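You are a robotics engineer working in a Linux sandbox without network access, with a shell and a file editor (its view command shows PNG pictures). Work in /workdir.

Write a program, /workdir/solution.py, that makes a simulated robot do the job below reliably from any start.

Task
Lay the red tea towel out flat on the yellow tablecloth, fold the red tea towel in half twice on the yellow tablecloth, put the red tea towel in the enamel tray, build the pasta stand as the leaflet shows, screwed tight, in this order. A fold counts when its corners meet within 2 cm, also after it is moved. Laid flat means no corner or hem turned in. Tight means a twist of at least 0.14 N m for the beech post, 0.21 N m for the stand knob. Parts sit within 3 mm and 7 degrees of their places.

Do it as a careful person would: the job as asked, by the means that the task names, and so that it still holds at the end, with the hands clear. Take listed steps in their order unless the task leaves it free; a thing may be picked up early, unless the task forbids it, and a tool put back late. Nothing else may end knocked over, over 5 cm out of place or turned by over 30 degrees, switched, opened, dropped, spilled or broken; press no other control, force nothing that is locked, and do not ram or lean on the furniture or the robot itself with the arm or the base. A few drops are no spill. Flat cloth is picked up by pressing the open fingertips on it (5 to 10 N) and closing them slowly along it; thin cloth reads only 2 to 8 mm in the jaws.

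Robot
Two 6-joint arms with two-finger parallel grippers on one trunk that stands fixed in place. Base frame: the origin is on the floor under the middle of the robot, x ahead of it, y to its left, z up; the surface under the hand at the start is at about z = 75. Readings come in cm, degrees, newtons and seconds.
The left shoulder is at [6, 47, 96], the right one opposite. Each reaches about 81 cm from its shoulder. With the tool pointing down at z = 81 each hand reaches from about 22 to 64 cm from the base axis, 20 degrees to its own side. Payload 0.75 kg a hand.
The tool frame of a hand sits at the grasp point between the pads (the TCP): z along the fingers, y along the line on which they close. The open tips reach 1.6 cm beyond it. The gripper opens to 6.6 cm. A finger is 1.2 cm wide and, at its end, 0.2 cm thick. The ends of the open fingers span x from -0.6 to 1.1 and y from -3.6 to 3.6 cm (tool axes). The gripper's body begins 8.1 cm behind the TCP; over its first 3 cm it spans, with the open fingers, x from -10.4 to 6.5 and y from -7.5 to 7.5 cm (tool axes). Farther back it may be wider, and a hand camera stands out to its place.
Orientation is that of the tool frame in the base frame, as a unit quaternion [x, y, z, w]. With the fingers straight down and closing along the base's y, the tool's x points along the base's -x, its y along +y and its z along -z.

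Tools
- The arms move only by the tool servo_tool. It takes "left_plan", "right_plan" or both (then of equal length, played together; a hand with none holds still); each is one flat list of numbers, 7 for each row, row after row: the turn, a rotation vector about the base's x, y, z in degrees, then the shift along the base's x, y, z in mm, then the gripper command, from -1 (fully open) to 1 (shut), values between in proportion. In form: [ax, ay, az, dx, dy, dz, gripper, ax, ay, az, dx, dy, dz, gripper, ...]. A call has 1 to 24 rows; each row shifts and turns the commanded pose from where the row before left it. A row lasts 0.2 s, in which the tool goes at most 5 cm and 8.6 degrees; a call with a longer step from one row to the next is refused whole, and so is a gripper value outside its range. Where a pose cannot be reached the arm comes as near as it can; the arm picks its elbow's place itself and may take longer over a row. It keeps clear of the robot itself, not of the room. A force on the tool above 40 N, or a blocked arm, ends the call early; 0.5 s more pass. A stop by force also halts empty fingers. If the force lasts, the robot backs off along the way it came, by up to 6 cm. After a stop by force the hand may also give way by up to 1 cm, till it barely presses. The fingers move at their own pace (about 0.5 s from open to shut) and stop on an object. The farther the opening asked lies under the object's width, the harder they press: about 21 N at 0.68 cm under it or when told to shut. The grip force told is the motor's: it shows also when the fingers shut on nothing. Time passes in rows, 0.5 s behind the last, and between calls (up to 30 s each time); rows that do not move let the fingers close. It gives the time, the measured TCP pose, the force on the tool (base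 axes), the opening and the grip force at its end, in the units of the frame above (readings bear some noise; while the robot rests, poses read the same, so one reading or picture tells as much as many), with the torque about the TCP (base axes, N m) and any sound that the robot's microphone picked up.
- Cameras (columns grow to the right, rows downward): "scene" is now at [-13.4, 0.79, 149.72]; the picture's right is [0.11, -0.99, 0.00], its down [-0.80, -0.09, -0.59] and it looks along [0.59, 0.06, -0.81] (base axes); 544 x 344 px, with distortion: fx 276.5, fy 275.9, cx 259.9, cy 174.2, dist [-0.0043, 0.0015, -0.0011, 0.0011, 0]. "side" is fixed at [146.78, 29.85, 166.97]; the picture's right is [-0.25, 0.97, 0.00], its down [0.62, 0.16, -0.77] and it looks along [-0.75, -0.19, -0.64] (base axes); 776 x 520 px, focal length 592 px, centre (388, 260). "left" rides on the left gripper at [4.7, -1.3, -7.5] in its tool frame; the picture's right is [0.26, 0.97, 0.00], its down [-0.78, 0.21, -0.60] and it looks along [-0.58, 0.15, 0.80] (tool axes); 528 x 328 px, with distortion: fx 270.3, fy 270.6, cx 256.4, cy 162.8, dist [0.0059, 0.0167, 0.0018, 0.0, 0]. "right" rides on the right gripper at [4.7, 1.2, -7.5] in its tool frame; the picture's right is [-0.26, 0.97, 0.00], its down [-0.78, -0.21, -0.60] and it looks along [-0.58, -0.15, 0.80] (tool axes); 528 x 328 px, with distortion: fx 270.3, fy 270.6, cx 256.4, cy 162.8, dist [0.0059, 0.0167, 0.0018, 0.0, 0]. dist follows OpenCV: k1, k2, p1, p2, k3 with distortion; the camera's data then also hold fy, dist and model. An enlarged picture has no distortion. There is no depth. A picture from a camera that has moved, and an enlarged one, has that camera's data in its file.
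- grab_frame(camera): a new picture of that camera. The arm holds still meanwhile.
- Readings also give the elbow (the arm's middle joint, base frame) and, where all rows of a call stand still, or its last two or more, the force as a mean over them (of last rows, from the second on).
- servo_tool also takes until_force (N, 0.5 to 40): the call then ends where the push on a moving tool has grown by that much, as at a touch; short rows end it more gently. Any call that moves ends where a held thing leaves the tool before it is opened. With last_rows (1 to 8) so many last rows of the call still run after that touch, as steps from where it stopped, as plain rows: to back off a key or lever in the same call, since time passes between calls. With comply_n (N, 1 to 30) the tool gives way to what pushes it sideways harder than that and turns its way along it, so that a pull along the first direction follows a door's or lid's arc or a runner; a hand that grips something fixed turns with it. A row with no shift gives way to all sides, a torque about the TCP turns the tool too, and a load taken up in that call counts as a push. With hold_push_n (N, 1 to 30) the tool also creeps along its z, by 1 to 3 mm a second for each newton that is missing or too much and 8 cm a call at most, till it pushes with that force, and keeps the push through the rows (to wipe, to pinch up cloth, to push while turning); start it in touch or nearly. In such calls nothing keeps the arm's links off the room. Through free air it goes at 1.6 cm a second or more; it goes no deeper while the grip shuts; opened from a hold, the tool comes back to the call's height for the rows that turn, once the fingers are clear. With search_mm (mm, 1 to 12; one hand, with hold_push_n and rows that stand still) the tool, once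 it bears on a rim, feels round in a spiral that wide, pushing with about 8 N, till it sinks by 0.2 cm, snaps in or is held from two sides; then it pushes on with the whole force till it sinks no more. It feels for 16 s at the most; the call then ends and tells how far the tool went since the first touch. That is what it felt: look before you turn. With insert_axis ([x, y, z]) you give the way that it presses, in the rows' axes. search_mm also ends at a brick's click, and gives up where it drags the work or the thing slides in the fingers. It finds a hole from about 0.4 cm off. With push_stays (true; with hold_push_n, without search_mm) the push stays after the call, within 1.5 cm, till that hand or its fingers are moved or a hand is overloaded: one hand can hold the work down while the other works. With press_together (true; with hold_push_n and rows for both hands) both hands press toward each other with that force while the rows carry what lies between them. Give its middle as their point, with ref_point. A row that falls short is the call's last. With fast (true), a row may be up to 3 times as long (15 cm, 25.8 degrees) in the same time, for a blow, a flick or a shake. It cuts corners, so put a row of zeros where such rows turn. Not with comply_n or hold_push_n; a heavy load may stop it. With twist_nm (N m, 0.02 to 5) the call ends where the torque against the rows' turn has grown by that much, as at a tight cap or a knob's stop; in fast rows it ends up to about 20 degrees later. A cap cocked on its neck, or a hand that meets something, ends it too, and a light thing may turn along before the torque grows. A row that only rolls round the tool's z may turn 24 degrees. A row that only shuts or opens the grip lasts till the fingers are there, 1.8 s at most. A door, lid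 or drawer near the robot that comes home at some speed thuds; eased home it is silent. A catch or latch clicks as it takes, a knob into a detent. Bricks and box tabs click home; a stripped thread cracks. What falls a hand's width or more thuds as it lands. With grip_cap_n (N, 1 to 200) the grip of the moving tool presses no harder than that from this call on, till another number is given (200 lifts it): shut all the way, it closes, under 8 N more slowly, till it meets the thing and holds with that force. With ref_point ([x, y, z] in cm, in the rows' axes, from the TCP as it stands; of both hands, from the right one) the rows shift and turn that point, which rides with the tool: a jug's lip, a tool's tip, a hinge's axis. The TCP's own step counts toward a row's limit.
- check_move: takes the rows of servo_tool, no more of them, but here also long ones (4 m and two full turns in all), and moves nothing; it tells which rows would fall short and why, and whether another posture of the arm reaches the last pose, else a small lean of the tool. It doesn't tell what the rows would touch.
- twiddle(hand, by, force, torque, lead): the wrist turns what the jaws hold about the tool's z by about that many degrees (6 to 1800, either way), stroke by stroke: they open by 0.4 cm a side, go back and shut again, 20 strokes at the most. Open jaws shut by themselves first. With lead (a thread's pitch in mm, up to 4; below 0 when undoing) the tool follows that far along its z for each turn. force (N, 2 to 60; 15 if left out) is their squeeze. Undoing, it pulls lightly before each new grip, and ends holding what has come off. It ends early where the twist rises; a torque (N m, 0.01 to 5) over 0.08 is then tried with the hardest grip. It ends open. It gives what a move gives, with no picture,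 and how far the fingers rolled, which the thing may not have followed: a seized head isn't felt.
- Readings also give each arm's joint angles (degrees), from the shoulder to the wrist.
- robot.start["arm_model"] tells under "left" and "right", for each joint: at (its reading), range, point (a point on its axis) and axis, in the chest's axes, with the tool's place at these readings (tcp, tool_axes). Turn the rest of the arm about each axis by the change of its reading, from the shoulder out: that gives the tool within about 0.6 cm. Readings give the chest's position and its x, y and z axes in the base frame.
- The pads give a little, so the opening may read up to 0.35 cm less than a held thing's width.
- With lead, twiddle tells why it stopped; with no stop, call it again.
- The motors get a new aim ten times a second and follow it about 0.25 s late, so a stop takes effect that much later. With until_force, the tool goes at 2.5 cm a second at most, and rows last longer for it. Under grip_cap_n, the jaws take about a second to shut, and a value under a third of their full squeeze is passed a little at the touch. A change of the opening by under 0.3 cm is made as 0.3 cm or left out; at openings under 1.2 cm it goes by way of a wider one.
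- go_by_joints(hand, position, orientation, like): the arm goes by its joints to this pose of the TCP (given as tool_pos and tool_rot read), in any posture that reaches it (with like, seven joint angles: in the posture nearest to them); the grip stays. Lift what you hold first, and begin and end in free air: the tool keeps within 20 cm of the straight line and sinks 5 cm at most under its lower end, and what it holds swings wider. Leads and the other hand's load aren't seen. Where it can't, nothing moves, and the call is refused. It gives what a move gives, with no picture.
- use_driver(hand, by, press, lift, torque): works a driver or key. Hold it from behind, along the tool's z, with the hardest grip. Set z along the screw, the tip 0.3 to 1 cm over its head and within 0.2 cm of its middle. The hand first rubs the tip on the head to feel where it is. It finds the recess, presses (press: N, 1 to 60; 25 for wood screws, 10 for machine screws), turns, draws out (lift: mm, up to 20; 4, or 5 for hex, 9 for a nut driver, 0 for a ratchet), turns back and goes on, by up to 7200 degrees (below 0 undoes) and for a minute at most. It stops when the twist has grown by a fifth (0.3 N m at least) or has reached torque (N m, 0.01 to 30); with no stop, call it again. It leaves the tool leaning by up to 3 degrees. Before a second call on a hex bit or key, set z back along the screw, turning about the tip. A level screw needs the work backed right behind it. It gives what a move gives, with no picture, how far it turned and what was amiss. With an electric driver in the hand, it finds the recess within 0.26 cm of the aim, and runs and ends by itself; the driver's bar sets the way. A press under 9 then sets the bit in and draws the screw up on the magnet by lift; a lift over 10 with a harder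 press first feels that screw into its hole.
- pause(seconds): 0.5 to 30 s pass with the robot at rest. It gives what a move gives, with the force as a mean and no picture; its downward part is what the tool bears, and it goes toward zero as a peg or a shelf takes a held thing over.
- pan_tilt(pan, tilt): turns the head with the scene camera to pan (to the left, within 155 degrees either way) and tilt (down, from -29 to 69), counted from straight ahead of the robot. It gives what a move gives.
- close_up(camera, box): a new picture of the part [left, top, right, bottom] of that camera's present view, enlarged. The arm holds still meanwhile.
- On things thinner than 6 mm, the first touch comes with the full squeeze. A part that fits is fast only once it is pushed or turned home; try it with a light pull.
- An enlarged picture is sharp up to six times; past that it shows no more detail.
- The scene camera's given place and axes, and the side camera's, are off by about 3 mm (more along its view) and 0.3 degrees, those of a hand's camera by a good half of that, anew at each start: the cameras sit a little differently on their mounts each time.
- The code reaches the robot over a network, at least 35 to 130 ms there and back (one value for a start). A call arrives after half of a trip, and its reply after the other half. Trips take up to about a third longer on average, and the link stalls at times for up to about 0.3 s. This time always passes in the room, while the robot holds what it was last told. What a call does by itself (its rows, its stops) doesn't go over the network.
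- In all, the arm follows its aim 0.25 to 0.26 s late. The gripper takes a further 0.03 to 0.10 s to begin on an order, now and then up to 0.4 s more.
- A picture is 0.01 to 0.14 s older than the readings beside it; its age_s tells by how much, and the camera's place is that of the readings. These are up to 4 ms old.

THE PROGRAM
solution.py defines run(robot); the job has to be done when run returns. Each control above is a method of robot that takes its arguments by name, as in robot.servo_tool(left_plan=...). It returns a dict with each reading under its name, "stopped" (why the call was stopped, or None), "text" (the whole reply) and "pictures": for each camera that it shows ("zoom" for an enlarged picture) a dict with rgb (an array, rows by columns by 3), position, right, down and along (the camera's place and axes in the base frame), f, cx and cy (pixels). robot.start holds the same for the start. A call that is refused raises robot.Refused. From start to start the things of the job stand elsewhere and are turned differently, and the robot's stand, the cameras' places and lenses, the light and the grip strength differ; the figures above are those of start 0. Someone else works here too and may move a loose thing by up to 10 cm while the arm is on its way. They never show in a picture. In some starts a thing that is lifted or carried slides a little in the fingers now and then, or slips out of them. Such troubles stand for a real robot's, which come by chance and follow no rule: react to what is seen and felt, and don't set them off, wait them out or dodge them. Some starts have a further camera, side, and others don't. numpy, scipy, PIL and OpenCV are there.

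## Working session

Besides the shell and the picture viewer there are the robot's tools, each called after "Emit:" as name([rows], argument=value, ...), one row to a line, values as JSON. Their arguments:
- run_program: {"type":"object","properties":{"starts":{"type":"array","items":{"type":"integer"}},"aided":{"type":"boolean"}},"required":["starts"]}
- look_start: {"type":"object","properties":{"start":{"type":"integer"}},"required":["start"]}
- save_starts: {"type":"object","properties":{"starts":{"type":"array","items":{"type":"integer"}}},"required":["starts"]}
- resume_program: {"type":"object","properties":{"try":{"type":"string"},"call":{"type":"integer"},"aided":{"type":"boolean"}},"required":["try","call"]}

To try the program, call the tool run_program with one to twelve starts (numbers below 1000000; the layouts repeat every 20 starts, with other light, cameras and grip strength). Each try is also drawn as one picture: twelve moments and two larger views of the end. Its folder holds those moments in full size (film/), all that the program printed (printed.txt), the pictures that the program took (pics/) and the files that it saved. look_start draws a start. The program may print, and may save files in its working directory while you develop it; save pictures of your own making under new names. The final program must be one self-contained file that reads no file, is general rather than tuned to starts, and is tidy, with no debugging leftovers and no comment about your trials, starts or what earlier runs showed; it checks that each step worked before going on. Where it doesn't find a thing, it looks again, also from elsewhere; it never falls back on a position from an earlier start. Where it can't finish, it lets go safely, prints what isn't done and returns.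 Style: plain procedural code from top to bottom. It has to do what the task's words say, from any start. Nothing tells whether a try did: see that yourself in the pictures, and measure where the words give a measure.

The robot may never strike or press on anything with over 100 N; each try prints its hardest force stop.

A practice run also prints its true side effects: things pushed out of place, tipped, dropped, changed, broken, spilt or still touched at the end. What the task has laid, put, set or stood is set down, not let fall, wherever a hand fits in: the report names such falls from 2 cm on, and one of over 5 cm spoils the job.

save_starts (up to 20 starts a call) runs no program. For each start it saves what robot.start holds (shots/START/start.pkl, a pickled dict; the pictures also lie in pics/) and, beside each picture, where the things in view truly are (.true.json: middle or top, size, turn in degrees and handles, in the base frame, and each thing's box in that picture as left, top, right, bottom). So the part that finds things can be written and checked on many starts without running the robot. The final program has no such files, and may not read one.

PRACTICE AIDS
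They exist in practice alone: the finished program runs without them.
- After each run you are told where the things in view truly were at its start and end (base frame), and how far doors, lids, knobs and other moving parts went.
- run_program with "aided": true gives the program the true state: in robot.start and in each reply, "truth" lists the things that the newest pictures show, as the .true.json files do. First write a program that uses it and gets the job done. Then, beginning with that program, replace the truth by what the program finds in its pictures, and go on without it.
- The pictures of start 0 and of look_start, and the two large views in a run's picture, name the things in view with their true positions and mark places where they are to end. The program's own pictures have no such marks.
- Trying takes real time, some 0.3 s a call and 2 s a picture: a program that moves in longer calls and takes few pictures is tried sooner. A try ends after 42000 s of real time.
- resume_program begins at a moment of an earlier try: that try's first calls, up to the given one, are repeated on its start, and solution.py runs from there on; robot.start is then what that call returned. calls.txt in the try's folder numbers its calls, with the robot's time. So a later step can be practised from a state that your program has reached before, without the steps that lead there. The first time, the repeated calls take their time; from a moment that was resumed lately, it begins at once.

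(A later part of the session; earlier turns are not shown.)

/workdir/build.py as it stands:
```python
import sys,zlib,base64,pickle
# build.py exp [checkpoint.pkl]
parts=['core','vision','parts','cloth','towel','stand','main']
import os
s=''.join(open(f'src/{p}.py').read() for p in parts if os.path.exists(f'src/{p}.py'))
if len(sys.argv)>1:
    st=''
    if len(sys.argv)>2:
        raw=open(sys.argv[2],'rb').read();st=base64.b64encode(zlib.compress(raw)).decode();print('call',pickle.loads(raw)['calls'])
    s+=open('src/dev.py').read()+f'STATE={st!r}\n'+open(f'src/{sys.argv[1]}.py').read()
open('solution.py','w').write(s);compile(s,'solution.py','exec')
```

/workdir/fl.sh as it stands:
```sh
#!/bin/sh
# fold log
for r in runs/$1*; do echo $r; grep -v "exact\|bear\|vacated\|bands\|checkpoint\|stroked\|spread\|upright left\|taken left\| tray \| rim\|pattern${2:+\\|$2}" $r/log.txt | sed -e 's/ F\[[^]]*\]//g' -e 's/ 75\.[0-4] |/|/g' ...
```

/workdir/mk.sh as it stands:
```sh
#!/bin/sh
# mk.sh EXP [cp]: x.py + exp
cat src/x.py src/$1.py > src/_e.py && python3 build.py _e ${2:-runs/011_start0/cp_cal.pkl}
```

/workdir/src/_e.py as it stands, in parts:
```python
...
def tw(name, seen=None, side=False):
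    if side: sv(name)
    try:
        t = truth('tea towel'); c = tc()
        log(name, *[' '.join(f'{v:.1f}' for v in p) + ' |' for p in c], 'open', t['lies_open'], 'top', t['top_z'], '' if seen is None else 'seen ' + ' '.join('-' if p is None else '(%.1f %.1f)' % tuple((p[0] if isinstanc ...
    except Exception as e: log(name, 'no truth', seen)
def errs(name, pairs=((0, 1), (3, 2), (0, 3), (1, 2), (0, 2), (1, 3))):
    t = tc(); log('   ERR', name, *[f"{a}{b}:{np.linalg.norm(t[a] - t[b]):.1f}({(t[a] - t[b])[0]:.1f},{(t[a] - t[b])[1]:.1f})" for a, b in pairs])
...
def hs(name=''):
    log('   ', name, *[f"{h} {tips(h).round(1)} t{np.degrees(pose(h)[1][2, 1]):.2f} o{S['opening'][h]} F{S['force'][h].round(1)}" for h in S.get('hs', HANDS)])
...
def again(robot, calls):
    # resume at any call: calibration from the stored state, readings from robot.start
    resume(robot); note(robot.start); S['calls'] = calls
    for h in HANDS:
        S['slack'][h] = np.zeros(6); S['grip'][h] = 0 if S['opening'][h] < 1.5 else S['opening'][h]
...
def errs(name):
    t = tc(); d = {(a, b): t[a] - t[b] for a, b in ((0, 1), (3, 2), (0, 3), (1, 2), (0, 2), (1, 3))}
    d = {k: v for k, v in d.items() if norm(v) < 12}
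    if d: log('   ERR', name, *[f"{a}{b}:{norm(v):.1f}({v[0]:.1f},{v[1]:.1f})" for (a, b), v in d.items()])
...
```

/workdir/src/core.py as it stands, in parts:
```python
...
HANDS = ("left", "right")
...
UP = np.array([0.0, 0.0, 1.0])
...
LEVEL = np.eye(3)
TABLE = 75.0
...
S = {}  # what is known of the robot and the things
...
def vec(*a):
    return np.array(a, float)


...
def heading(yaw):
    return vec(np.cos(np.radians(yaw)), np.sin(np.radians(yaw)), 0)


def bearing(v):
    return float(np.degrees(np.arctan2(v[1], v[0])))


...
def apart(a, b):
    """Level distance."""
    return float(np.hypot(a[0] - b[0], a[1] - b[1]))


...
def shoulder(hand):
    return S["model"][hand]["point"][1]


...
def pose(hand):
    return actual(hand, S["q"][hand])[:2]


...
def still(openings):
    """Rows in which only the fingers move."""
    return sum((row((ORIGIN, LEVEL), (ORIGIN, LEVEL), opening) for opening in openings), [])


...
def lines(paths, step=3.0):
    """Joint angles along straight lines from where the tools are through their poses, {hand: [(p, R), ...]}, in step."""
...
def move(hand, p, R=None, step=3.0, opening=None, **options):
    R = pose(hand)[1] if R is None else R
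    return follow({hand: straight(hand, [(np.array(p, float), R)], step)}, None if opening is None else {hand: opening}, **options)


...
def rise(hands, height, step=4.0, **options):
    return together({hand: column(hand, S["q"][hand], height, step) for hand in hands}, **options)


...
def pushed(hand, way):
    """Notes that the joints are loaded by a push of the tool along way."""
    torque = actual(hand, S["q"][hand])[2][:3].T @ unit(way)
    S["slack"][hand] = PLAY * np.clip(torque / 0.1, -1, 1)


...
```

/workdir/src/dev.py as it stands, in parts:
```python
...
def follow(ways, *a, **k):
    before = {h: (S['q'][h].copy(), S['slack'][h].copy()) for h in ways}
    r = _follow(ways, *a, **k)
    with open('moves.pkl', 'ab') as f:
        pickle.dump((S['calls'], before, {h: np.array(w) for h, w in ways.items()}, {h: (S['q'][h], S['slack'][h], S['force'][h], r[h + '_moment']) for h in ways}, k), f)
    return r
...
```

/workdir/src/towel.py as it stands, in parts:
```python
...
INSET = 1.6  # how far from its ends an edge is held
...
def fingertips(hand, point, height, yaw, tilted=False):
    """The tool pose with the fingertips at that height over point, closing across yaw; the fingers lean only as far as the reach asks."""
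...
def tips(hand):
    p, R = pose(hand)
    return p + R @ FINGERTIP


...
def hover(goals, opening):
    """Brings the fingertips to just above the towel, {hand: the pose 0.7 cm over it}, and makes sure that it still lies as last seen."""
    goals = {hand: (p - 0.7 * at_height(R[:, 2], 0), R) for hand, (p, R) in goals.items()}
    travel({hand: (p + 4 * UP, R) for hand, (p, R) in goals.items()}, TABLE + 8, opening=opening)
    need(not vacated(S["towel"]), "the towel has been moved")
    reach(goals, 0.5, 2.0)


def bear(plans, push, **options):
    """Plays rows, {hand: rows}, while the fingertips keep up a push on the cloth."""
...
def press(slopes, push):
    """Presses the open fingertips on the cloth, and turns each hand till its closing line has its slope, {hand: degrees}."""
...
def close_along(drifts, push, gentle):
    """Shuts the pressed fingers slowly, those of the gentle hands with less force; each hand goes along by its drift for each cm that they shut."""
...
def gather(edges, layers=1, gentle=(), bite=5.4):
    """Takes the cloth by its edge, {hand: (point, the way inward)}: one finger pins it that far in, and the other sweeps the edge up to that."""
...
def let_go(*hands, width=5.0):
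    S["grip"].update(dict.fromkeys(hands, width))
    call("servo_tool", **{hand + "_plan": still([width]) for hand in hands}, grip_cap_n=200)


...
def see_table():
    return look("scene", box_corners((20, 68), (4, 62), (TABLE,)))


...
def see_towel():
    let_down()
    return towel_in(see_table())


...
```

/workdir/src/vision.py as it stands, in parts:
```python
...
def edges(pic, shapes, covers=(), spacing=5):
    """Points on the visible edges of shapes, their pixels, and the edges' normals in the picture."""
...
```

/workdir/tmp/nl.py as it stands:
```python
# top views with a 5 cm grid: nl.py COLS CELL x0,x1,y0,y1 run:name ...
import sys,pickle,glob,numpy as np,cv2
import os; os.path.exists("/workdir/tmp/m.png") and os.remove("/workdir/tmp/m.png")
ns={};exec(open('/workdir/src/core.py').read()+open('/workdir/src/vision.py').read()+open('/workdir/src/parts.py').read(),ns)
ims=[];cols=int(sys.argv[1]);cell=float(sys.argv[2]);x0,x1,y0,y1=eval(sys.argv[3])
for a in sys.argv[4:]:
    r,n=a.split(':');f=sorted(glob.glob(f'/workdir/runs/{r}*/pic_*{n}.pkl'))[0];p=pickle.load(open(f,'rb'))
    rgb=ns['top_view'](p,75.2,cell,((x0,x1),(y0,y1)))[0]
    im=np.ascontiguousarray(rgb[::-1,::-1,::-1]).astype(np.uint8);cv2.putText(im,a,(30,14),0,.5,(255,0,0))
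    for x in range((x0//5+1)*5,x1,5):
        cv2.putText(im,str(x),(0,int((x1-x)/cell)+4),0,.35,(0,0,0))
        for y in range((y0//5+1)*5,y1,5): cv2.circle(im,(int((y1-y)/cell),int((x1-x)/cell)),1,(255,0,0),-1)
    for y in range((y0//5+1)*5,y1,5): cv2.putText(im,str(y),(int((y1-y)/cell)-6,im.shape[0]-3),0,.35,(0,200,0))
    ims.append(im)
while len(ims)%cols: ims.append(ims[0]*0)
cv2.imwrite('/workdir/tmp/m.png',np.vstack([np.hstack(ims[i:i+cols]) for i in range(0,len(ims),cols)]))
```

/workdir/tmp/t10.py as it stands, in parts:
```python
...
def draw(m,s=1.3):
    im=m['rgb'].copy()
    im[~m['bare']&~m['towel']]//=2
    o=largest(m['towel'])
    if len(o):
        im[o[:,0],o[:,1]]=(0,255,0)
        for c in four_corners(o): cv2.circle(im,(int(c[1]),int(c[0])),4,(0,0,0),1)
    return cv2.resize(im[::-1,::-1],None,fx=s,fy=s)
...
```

View /workdir/tmp/m.png

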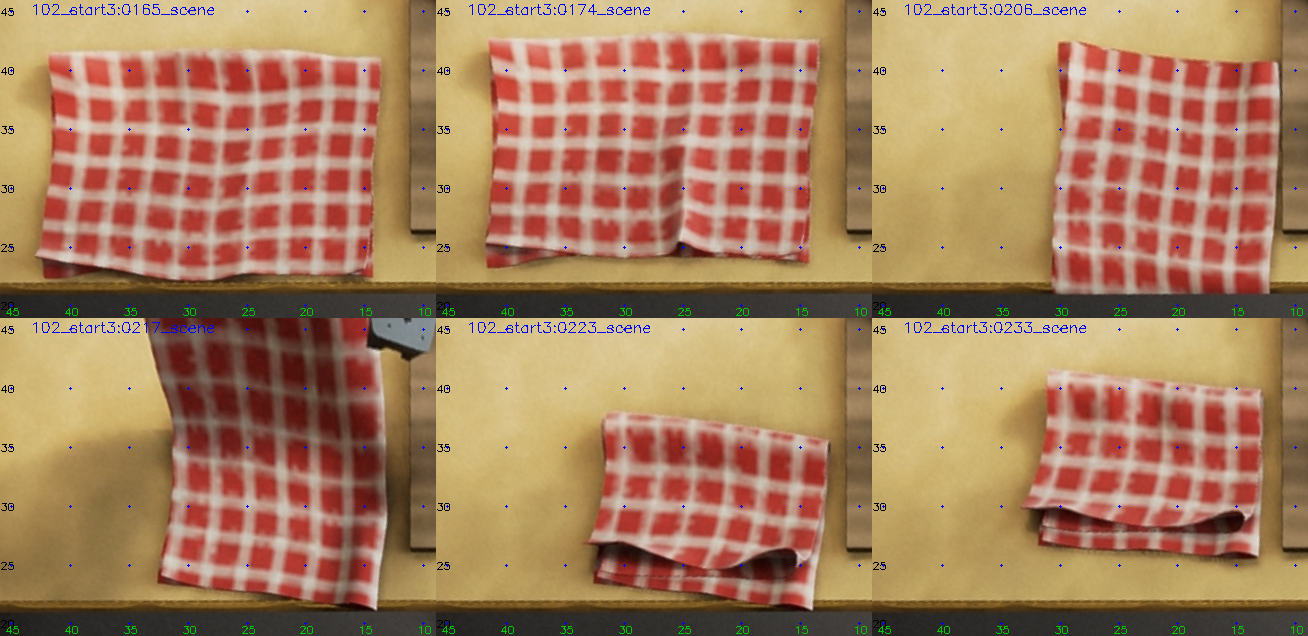

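```bash
cd /workdir
python3 - <<'E'
import sys,re; sys.path.append('tmp'); from ed import F
with F('towel') as f:
    f.rep('def close_along(drifts, push, gentle):','def close_along(drifts, push, gentle, lead):')
    f.rep('''((a - max(b, 0.6)) * drift, LEVEL), max(b, 1.25 * (hand in gentle))) for a, b in zip(openings, openings[1:])]
                 for hand, drift in drifts.items()}''','''((a - max(b, 0.6) + 2 * lead * (a == start)) * drift, LEVEL), max(b, 1.25 * (hand in gentle)))
                        for a, b in zip(openings, openings[1:])] for hand, drift in drifts.items()}''')
    f.rep('def gather(edges, layers=1, gentle=(), bite=5.4):','def gather(edges, layers=1, gentle=(), bite=5.4):')
    f.rep('in edges.items()}, 7, gentle)','in edges.items()}, 7, gentle, 0.8 * (layers > 1))')
    f.rep('    press(slopes, 7)\n','    press(slopes, 7)\n    hs("pressed")\n')
    f.rep('vec(INSET, -INSET), v)','vec(INSET, -2 * INSET), v)')
    f.rep('''    return min(apart(*pair), (tips("left") - tips("right")) @ v + 0.3)''','''    return min(apart(*pair), (tips("left") - tips("right")) @ v + 0.3)''')
    f.rep('pair = near.mean(0) + np.outer((-span / 2, span / 2), v)','pair = near[1] - np.outer(2 * INSET + vec(span, 0), v)')
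    f.rep('(*arc, (bite, 1.2))','(*arc, (4.8 - 0.5 * layers, 1.2))')
    f.rep('''    let_go(*HANDS, width=3.2)
    follow(lines({hand: [(pose(hand)[0] + 7 * UP, pose(hand)[1])] for hand in HANDS}, 1.2), rest=0)''','''    let_go(*HANDS, width=2.2)
    tw('open')
    follow(lines({hand: [(pose(hand)[0] + by, pose(hand)[1]) for by in (2 * UP - 0.8 * u, 7 * UP - 2 * u)] for hand in HANDS}, 1.2), dict.fromkeys(HANDS, 3.2), rest=0)''')
    f.rep('''4, bite=5.7)
''','''4, bite=5.7)
    hs('pinched'); errs('gathered')
''')
E
cat > fs.sh <<'E'
#!/bin/sh
# shortest fold log
./fl.sh $1 'slide\| seen \| sides \|ERR now\| lean \|shut left\|ERR drawn\|drawn left\| out ' | sed -e 's/left //' -e 's/right //'
E
chmod +x fs.sh; ./mk.sh e34 runs/076_start3/cp_flat.pkl
```

```text
call 127
```

Emit:
resume_program(try="076_start3", call=127, aided=true)

```text
start 3: the program ran to its end; ended at 464 s after 134 calls; force stops 0; side effects: towel tray was pushed out of place; picture: runs/103_start3/film.png
truly, at the start (base frame, cm): red tea towel middle [46.3, 26.5, 75.9], its own corners [[29.9, 33.9, 75.1], [28.1, 20.8, 75.1], [63.4, 20.1, 75.1], [61.7, 34.9, 75.1]], 51% lying open; yellow tablecloth top [58.6, 16.1, 75.0], turned -90.0 degrees; towel tray top [41.3, 52.3, 75.4], turned -93.0 degrees; marble foot middle [50.1, 3.1, 77.6], turned -90.0 degrees; walnut hub middle [34.6, 5.1, 77.0], turned -90.0 degrees; brass washer middle [49.1, -12.9, 76.9], turned -90.0 degrees; drying rod middle [36.1, -2.4, 77.1], turned -90.0 degrees; drying rod middle [36.1, -6.2, 77.1], turned -90.0 degrees; drying rod middle [36.1, -10.0, 77.1], turned -90.0 degrees; drying rod middle [36.1, -13.8, 77.1], turned -90.0 degrees; drying rod middle [36.1, -17.6, 77.1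], turned -90.0 degrees; drying rod middle [36.1, -21.4, 77.1], turned -90.0 degrees; drying rod middle [36.1, -25.2, 77.1], turned -90.0 degrees; drying rod middle [36.1, -29.0, 77.1], turned -90.0 degrees; beech post middle [55.6, -17.8, 77.7], turned 0.0 degrees; stand knob middle [49.1, -20.9, 77.4], turned -90.0 degrees
truly, at the end (base frame, cm): red tea towel middle [45.7, 58.2, 76.2], its own corners [[35.6, 53.2, 76.1], [36.3, 49.9, 75.5], [36.5, 51.8, 76.0], [46.4, 63.5, 76.8]], 27% lying open; yellow tablecloth top [58.6, 16.1, 75.0], turned -90.0 degrees; towel tray top [46.1, 59.1, 75.4], turned -91.0 degrees; marble foot middle [50.1, 3.1, 77.6], turned -90.0 degrees; walnut hub middle [34.6, 5.1, 77.0], turned -90.0 degrees; brass washer middle [49.1, -12.9, 76.9], turned -90.0 degrees; drying rod middle [36.1, -2.4, 77.1], turned -90.0 degrees; drying rod middle [36.1, -6.2, 77.1], turned -90.0 degrees; drying rod middle [36.1, -10.0, 77.1], turned -90.0 degrees; drying rod middle [36.1, -13.8, 77.1], turned -90.0 degrees; drying rod middle [36.1, -17.6, 77.1], turned -90.0 degrees; drying rod middle [36.1, -21.4, 77.1], turned -90.0 degrees; drying rod middle [36.1, -25.2, 77.1], turned -90.0 degrees; drying rod middle [36.1, -29.0, 77.1], turned -90.0 degrees; beech post middle [55.6, -17.8, 77.7], turned 0.0 degrees; stand knob middle [49.1, -20.9, 77.4], turned -90.0 degrees
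```

```bash
cd /workdir && ./fs.sh 103
```

```text
runs/103_start3
#147 planned [39.94 13.61 41.71 35.93]
#152 pressed [40. 36. 74.9] o6.12 [38.2 13.7 75.3] o6.03
#154 pinched [37.5 36.1 74.9] o0.3 [36.6 14. 75.3] o0.24
#154 pinched 22.3 14.2 57.1|37.5 12.8| 39.3 39.4| 22.8 41.4 58.0| 
#158 drawn 22.0 15.1| 52.6 13.7 84.9|53.3 40.9 85.8|23.1 43.0| 
#158 near [20.91 14.87 22.5 42.46] span 22.39
#161 low [26.6 38.9 76.2] o0.27 [25.2 16.6 76.4] o0.24
#161 low 22.1 15.1| 26.2 15.4 76.5|28.3 42.1 76.3|23.2 43.0| 
#162 open 22.1 15.1| 27.9 15.2| 29.3 42.5 75.7|23.2 43.0| 
#165 ERR released 01:5.8(-5.8,-0.1) 32:6.2(-6.1,0.6)
#174 ERR F1 01:0.9(0.6,-0.5)
#186 ERR TURNED 01:0.9(-0.2,-0.6)
#214 planned [40.37 12.98 41.77 26.55]
#221 pressed [39.5 27. 74.9] o6.36 [38.5 13.7 75.3] o6.33
#224 pinched [36.6 27.2 75. ] o0.36 [35.7 14.2 75.3] o0.57
#224 pinched 22.2 31.6 67.9|20.7 31.8 68.3|31.7 23.4| 38.2 31.1 75.7| 
#227 drawn 24.9 32.5| 25.0 32.1 75.5|35.3 19.9 76.2|42.7 31.8 86.1| 
#227 near [21.71 14.07 24.1 31.7 ] span 13.36
#229 low [27.4 28.5 76.1] o0.21 [25.8 15.1 76.2] o0.45
#229 low 24.9 32.5| 25.0 32.1 75.5|36.3 20.4 76.1|29.0 32.2 76.7| 
#230 open 24.9 32.5| 25.0 32.1 75.5|36.4 20.4 76.0|28.7 32.5 76.8| 
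#233 ERR released 01:0.4(-0.2,0.3) 03:2.1(-1.0,0.0) 13:1.9(-0.8,-0.3)
#243 ERR F2 01:0.4(-0.2,0.3) 03:2.5(-2.0,-0.8) 13:2.3(-1.8,-1.1)
#250 pressed [36.4 22.1 75.1] o6.6 [ 26. -11.9 93.1] o3.15
#251 pinched [33.6 22.3 75.4] o1.14 [ 26.1 -11.9 93.1] o3.15
#251 ERR gathered 01:0.4(-0.1,0.3) 03:1.3(-1.2,-0.2) 13:1.2(-1.1,-0.5)
#259 in 36.7 50.1 75.5|36.9 52.0 76.0|46.8 63.8 76.8|36.0 53.5 76.1| 
#259 ERR in 01:2.0(-0.2,-1.9) 03:3.4(0.7,-3.3) 13:1.7(0.9,-1.4)
#261 [10.89 8.08 0. ]
```

```bash
cd /workdir && ls runs/103_start3 | grep scene | tr '\n' ' '; grep "#17[0-4]" runs/103_start3/log.txt | cut -c1-140; python3 tmp/nl.py 3 0.085 19,46,9,46 103_start3:0165_scene 103_start3:0174_scene 103_start3:0243_scene
```

```text
pic_0128_scene.pkl pic_0129_scene.pkl pic_0131_scene.pkl pic_0138_scene.pkl pic_0140_scene.pkl pic_0147_scene.pkl pic_0149_scene.pkl pic_0158_scene.pkl pic_0165_scene.pkl pic_0167_scene.pkl pic_0174_scene.pkl pic_0175_scene.pkl pic_0177_scene.pkl pic_0186_scene.pkl pic_0187_scene.pkl pic_0188_scene.pkl pic_0190_scene.pkl pic_0197_scene.pkl pic_0199_scene.pkl pic_0206_scene.pkl pic_0208_scene.pkl pic_0214_scene.pkl pic_0216_scene.pkl pic_0227_scene.pkl pic_0233_scene.pkl pic_0235_scene.pkl pic_0243_scene.pkl pic_0244_scene.pkl pic_0245_scene.pkl pic_0248_scene.pkl pic_0258_scene.pkl pic_0259_scene.pkl [303#170 146]     stroked left [29.6 26.6 75. ] t0.58 o0.0 F[ 6.4 -2.2  7.7] right [ 25.8 -11.9  93.2] t-0.58 o3.24 F[ 3.3  5.5 -0.5]
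[307#171 155]     stroked left [41.  26.8 75. ] t-1.05 o0.0 F[-6.2  2.   6.4] right [ 25.8 -11.9  93.2] t-0.58 o3.24 F[ 3.   5.6 -0.3]
[311#174 161] seen 24.4 15.3 75.1 | 23.8 15.8 75.5 | 33.7 32.9 75.4 | 25.7 43.1 75.1 | open 0.51 top 76.8 seen (22.9 15.3) (42.7 13.8) (43.9
[311#174 161]    ERR F1 01:0.9(0.6,-0.5)
[311#174 161] checkpoint fold1
```

View /workdir/tmp/m.png

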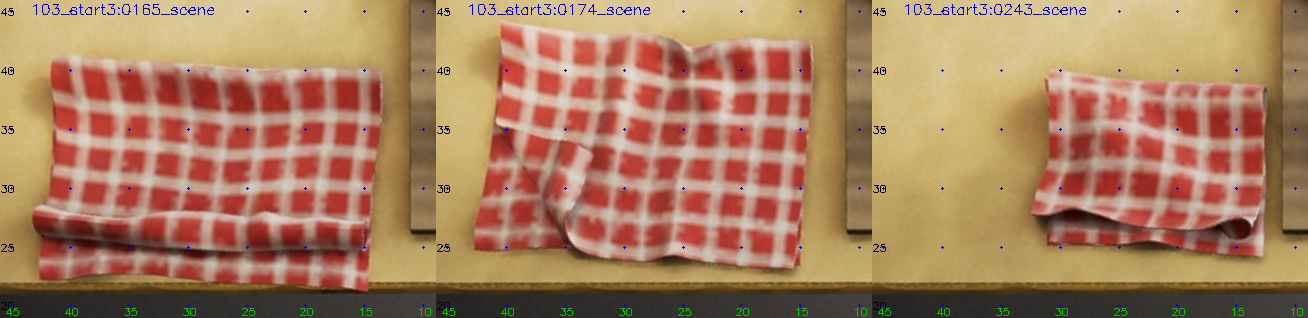

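```bash
cd /workdir && cat > src/e39.py <<'E'
def run(robot):
    again(robot, 165)
    corners = see_towel()["corners"]; length = 19
    start = corners[1:3].mean(0) - 2 * heading(0)
    out = start - min(corners[1:3, 0].max() - length + 10 - S["edge"], start[0] - S["edge"] - 2) * heading(0)
    yaw = bearing(start - shoulder("left"))
    hover({"left": fingertips("left", start, 0.7, yaw)}, 0); tw('hover')
    bear({"left": still([0] * 5)}, 4, push_stays=True)
    for s in (0.4, 0.7, 1, 0.6, 0.2, -0.2):
        p, R = fingertips("left", start + s * (out - start), 0.7, yaw)
        move("left", p + (tips("left")[2] - TABLE - 0.7) * UP, R, 0.9, rest=0, hold_push_n=4, insert_axis=[0, 0, -1], push_stays=True)
        pushed("left", -UP); see_table(); tw('s%.1f' % s)
E
./mk.sh e39 runs/103_start3/cp_drawn1.pkl
```

```text
call 158
```

Emit:
resume_program(try="103_start3", call=165, aided=true)

```text
start 3: the program ran to its end; ended at 312 s after 17 calls; force stops 0; side effects: towel tray was pushed out of place; pasta towel is still touched; picture: runs/104_start3/film.png
truly, at the start (base frame, cm): red tea towel middle [46.3, 26.5, 75.9], its own corners [[29.9, 33.9, 75.1], [28.1, 20.8, 75.1], [63.4, 20.1, 75.1], [61.7, 34.9, 75.1]], 51% lying open; yellow tablecloth top [58.6, 16.1, 75.0], turned -90.0 degrees; towel tray top [41.3, 52.3, 75.4], turned -93.0 degrees; marble foot middle [50.1, 3.1, 77.6], turned -90.0 degrees; walnut hub middle [34.6, 5.1, 77.0], turned -90.0 degrees; brass washer middle [49.1, -12.9, 76.9], turned -90.0 degrees; drying rod middle [36.1, -2.4, 77.1], turned -90.0 degrees; drying rod middle [36.1, -6.2, 77.1], turned -90.0 degrees; drying rod middle [36.1, -10.0, 77.1], turned -90.0 degrees; drying rod middle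 [36.1, -13.8, 77.1], turned -90.0 degrees; drying rod middle [36.1, -17.6, 77.1], turned -90.0 degrees; drying rod middle [36.1, -21.4, 77.1], turned -90.0 degrees; drying rod middle [36.1, -25.2, 77.1], turned -90.0 degrees; drying rod middle [36.1, -29.0, 77.1], turned -90.0 degrees; beech post middle [55.6, -17.8, 77.7], turned 0.0 degrees; stand knob middle [49.1, -20.9, 77.4], turned -90.0 degrees
truly, at the end (base frame, cm): red tea towel middle [33.6, 27.6, 75.2], its own corners [[24.6, 42.2, 75.1], [24.3, 14.4, 75.1], [23.9, 14.7, 75.5], [31.2, 34.2, 75.3]], 52% lying open; yellow tablecloth top [58.6, 16.1, 75.0], turned -90.0 degrees; towel tray top [46.1, 59.1, 75.4], turned -91.0 degrees; marble foot middle [50.1, 3.1, 77.6], turned -90.0 degrees; walnut hub middle [34.6, 5.1, 77.0], turned -90.0 degrees; brass washer middle [49.1, -12.9, 76.9], turned -90.0 degrees; drying rod middle [36.1, -2.4, 77.1], turned -90.0 degrees; drying rod middle [36.1, -6.2, 77.1], turned -90.0 degrees; drying rod middle [36.1, -10.0, 77.1], turned -90.0 degrees; drying rod middle [36.1, -13.8, 77.1], turned -90.0 degrees; drying rod middle [36.1, -17.6, 77.1], turned -90.0 degrees; drying rod middle [36.1, -21.4, 77.1], turned -90.0 degrees; drying rod middle [36.1, -25.2, 77.1], turned -90.0 degrees; drying rod middle [36.1, -29.0, 77.1], turned -90.0 degrees; beech post middle [55.6, -17.8, 77.7], turned 0.0 degrees; stand knob middle [49.1, -20.9, 77.4], turned -90.0 degrees
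```

```bash
cd /workdir && ./fs.sh 104; python3 tmp/nl.py 3 0.1 12,46,9,48 $(ls runs/104_start3/pic*scene.pkl | tail -6 | sed 's/.*pic_\(.*\).pkl/104:\1/')
```

```text
runs/104_start3
#169 hover 22.1 15.1| 27.9 15.2| 30.0 42.2 75.8|23.5 43.1| 
#172 s0.4 20.7 15.2 74.1|26.4 15.2 75.5|29.5 42.2 75.7|22.5 43.2| 
#174 s0.7 22.2 15.7 69.5|18.7 16.1 70.0|27.2 39.8 75.5|21.8 43.5 72.7| 
#176 s1.0 22.2 15.6 66.8|19.2 16.2 65.7|21.2 35.1 74.1|22.2 43.6 69.3| 
#178 s0.6 21.3 15.4 68.8|18.9 15.9 68.9|22.9 34.6 75.7|22.0 42.8 70.4| 
#180 s0.2 20.8 14.8 74.0|20.1 15.2| 27.4 34.5| 21.0 42.5 74.3| 
#182 s-0.2 24.7 14.7| 24.3 14.9 75.5|31.6 34.5| 25.0 42.5| 
```

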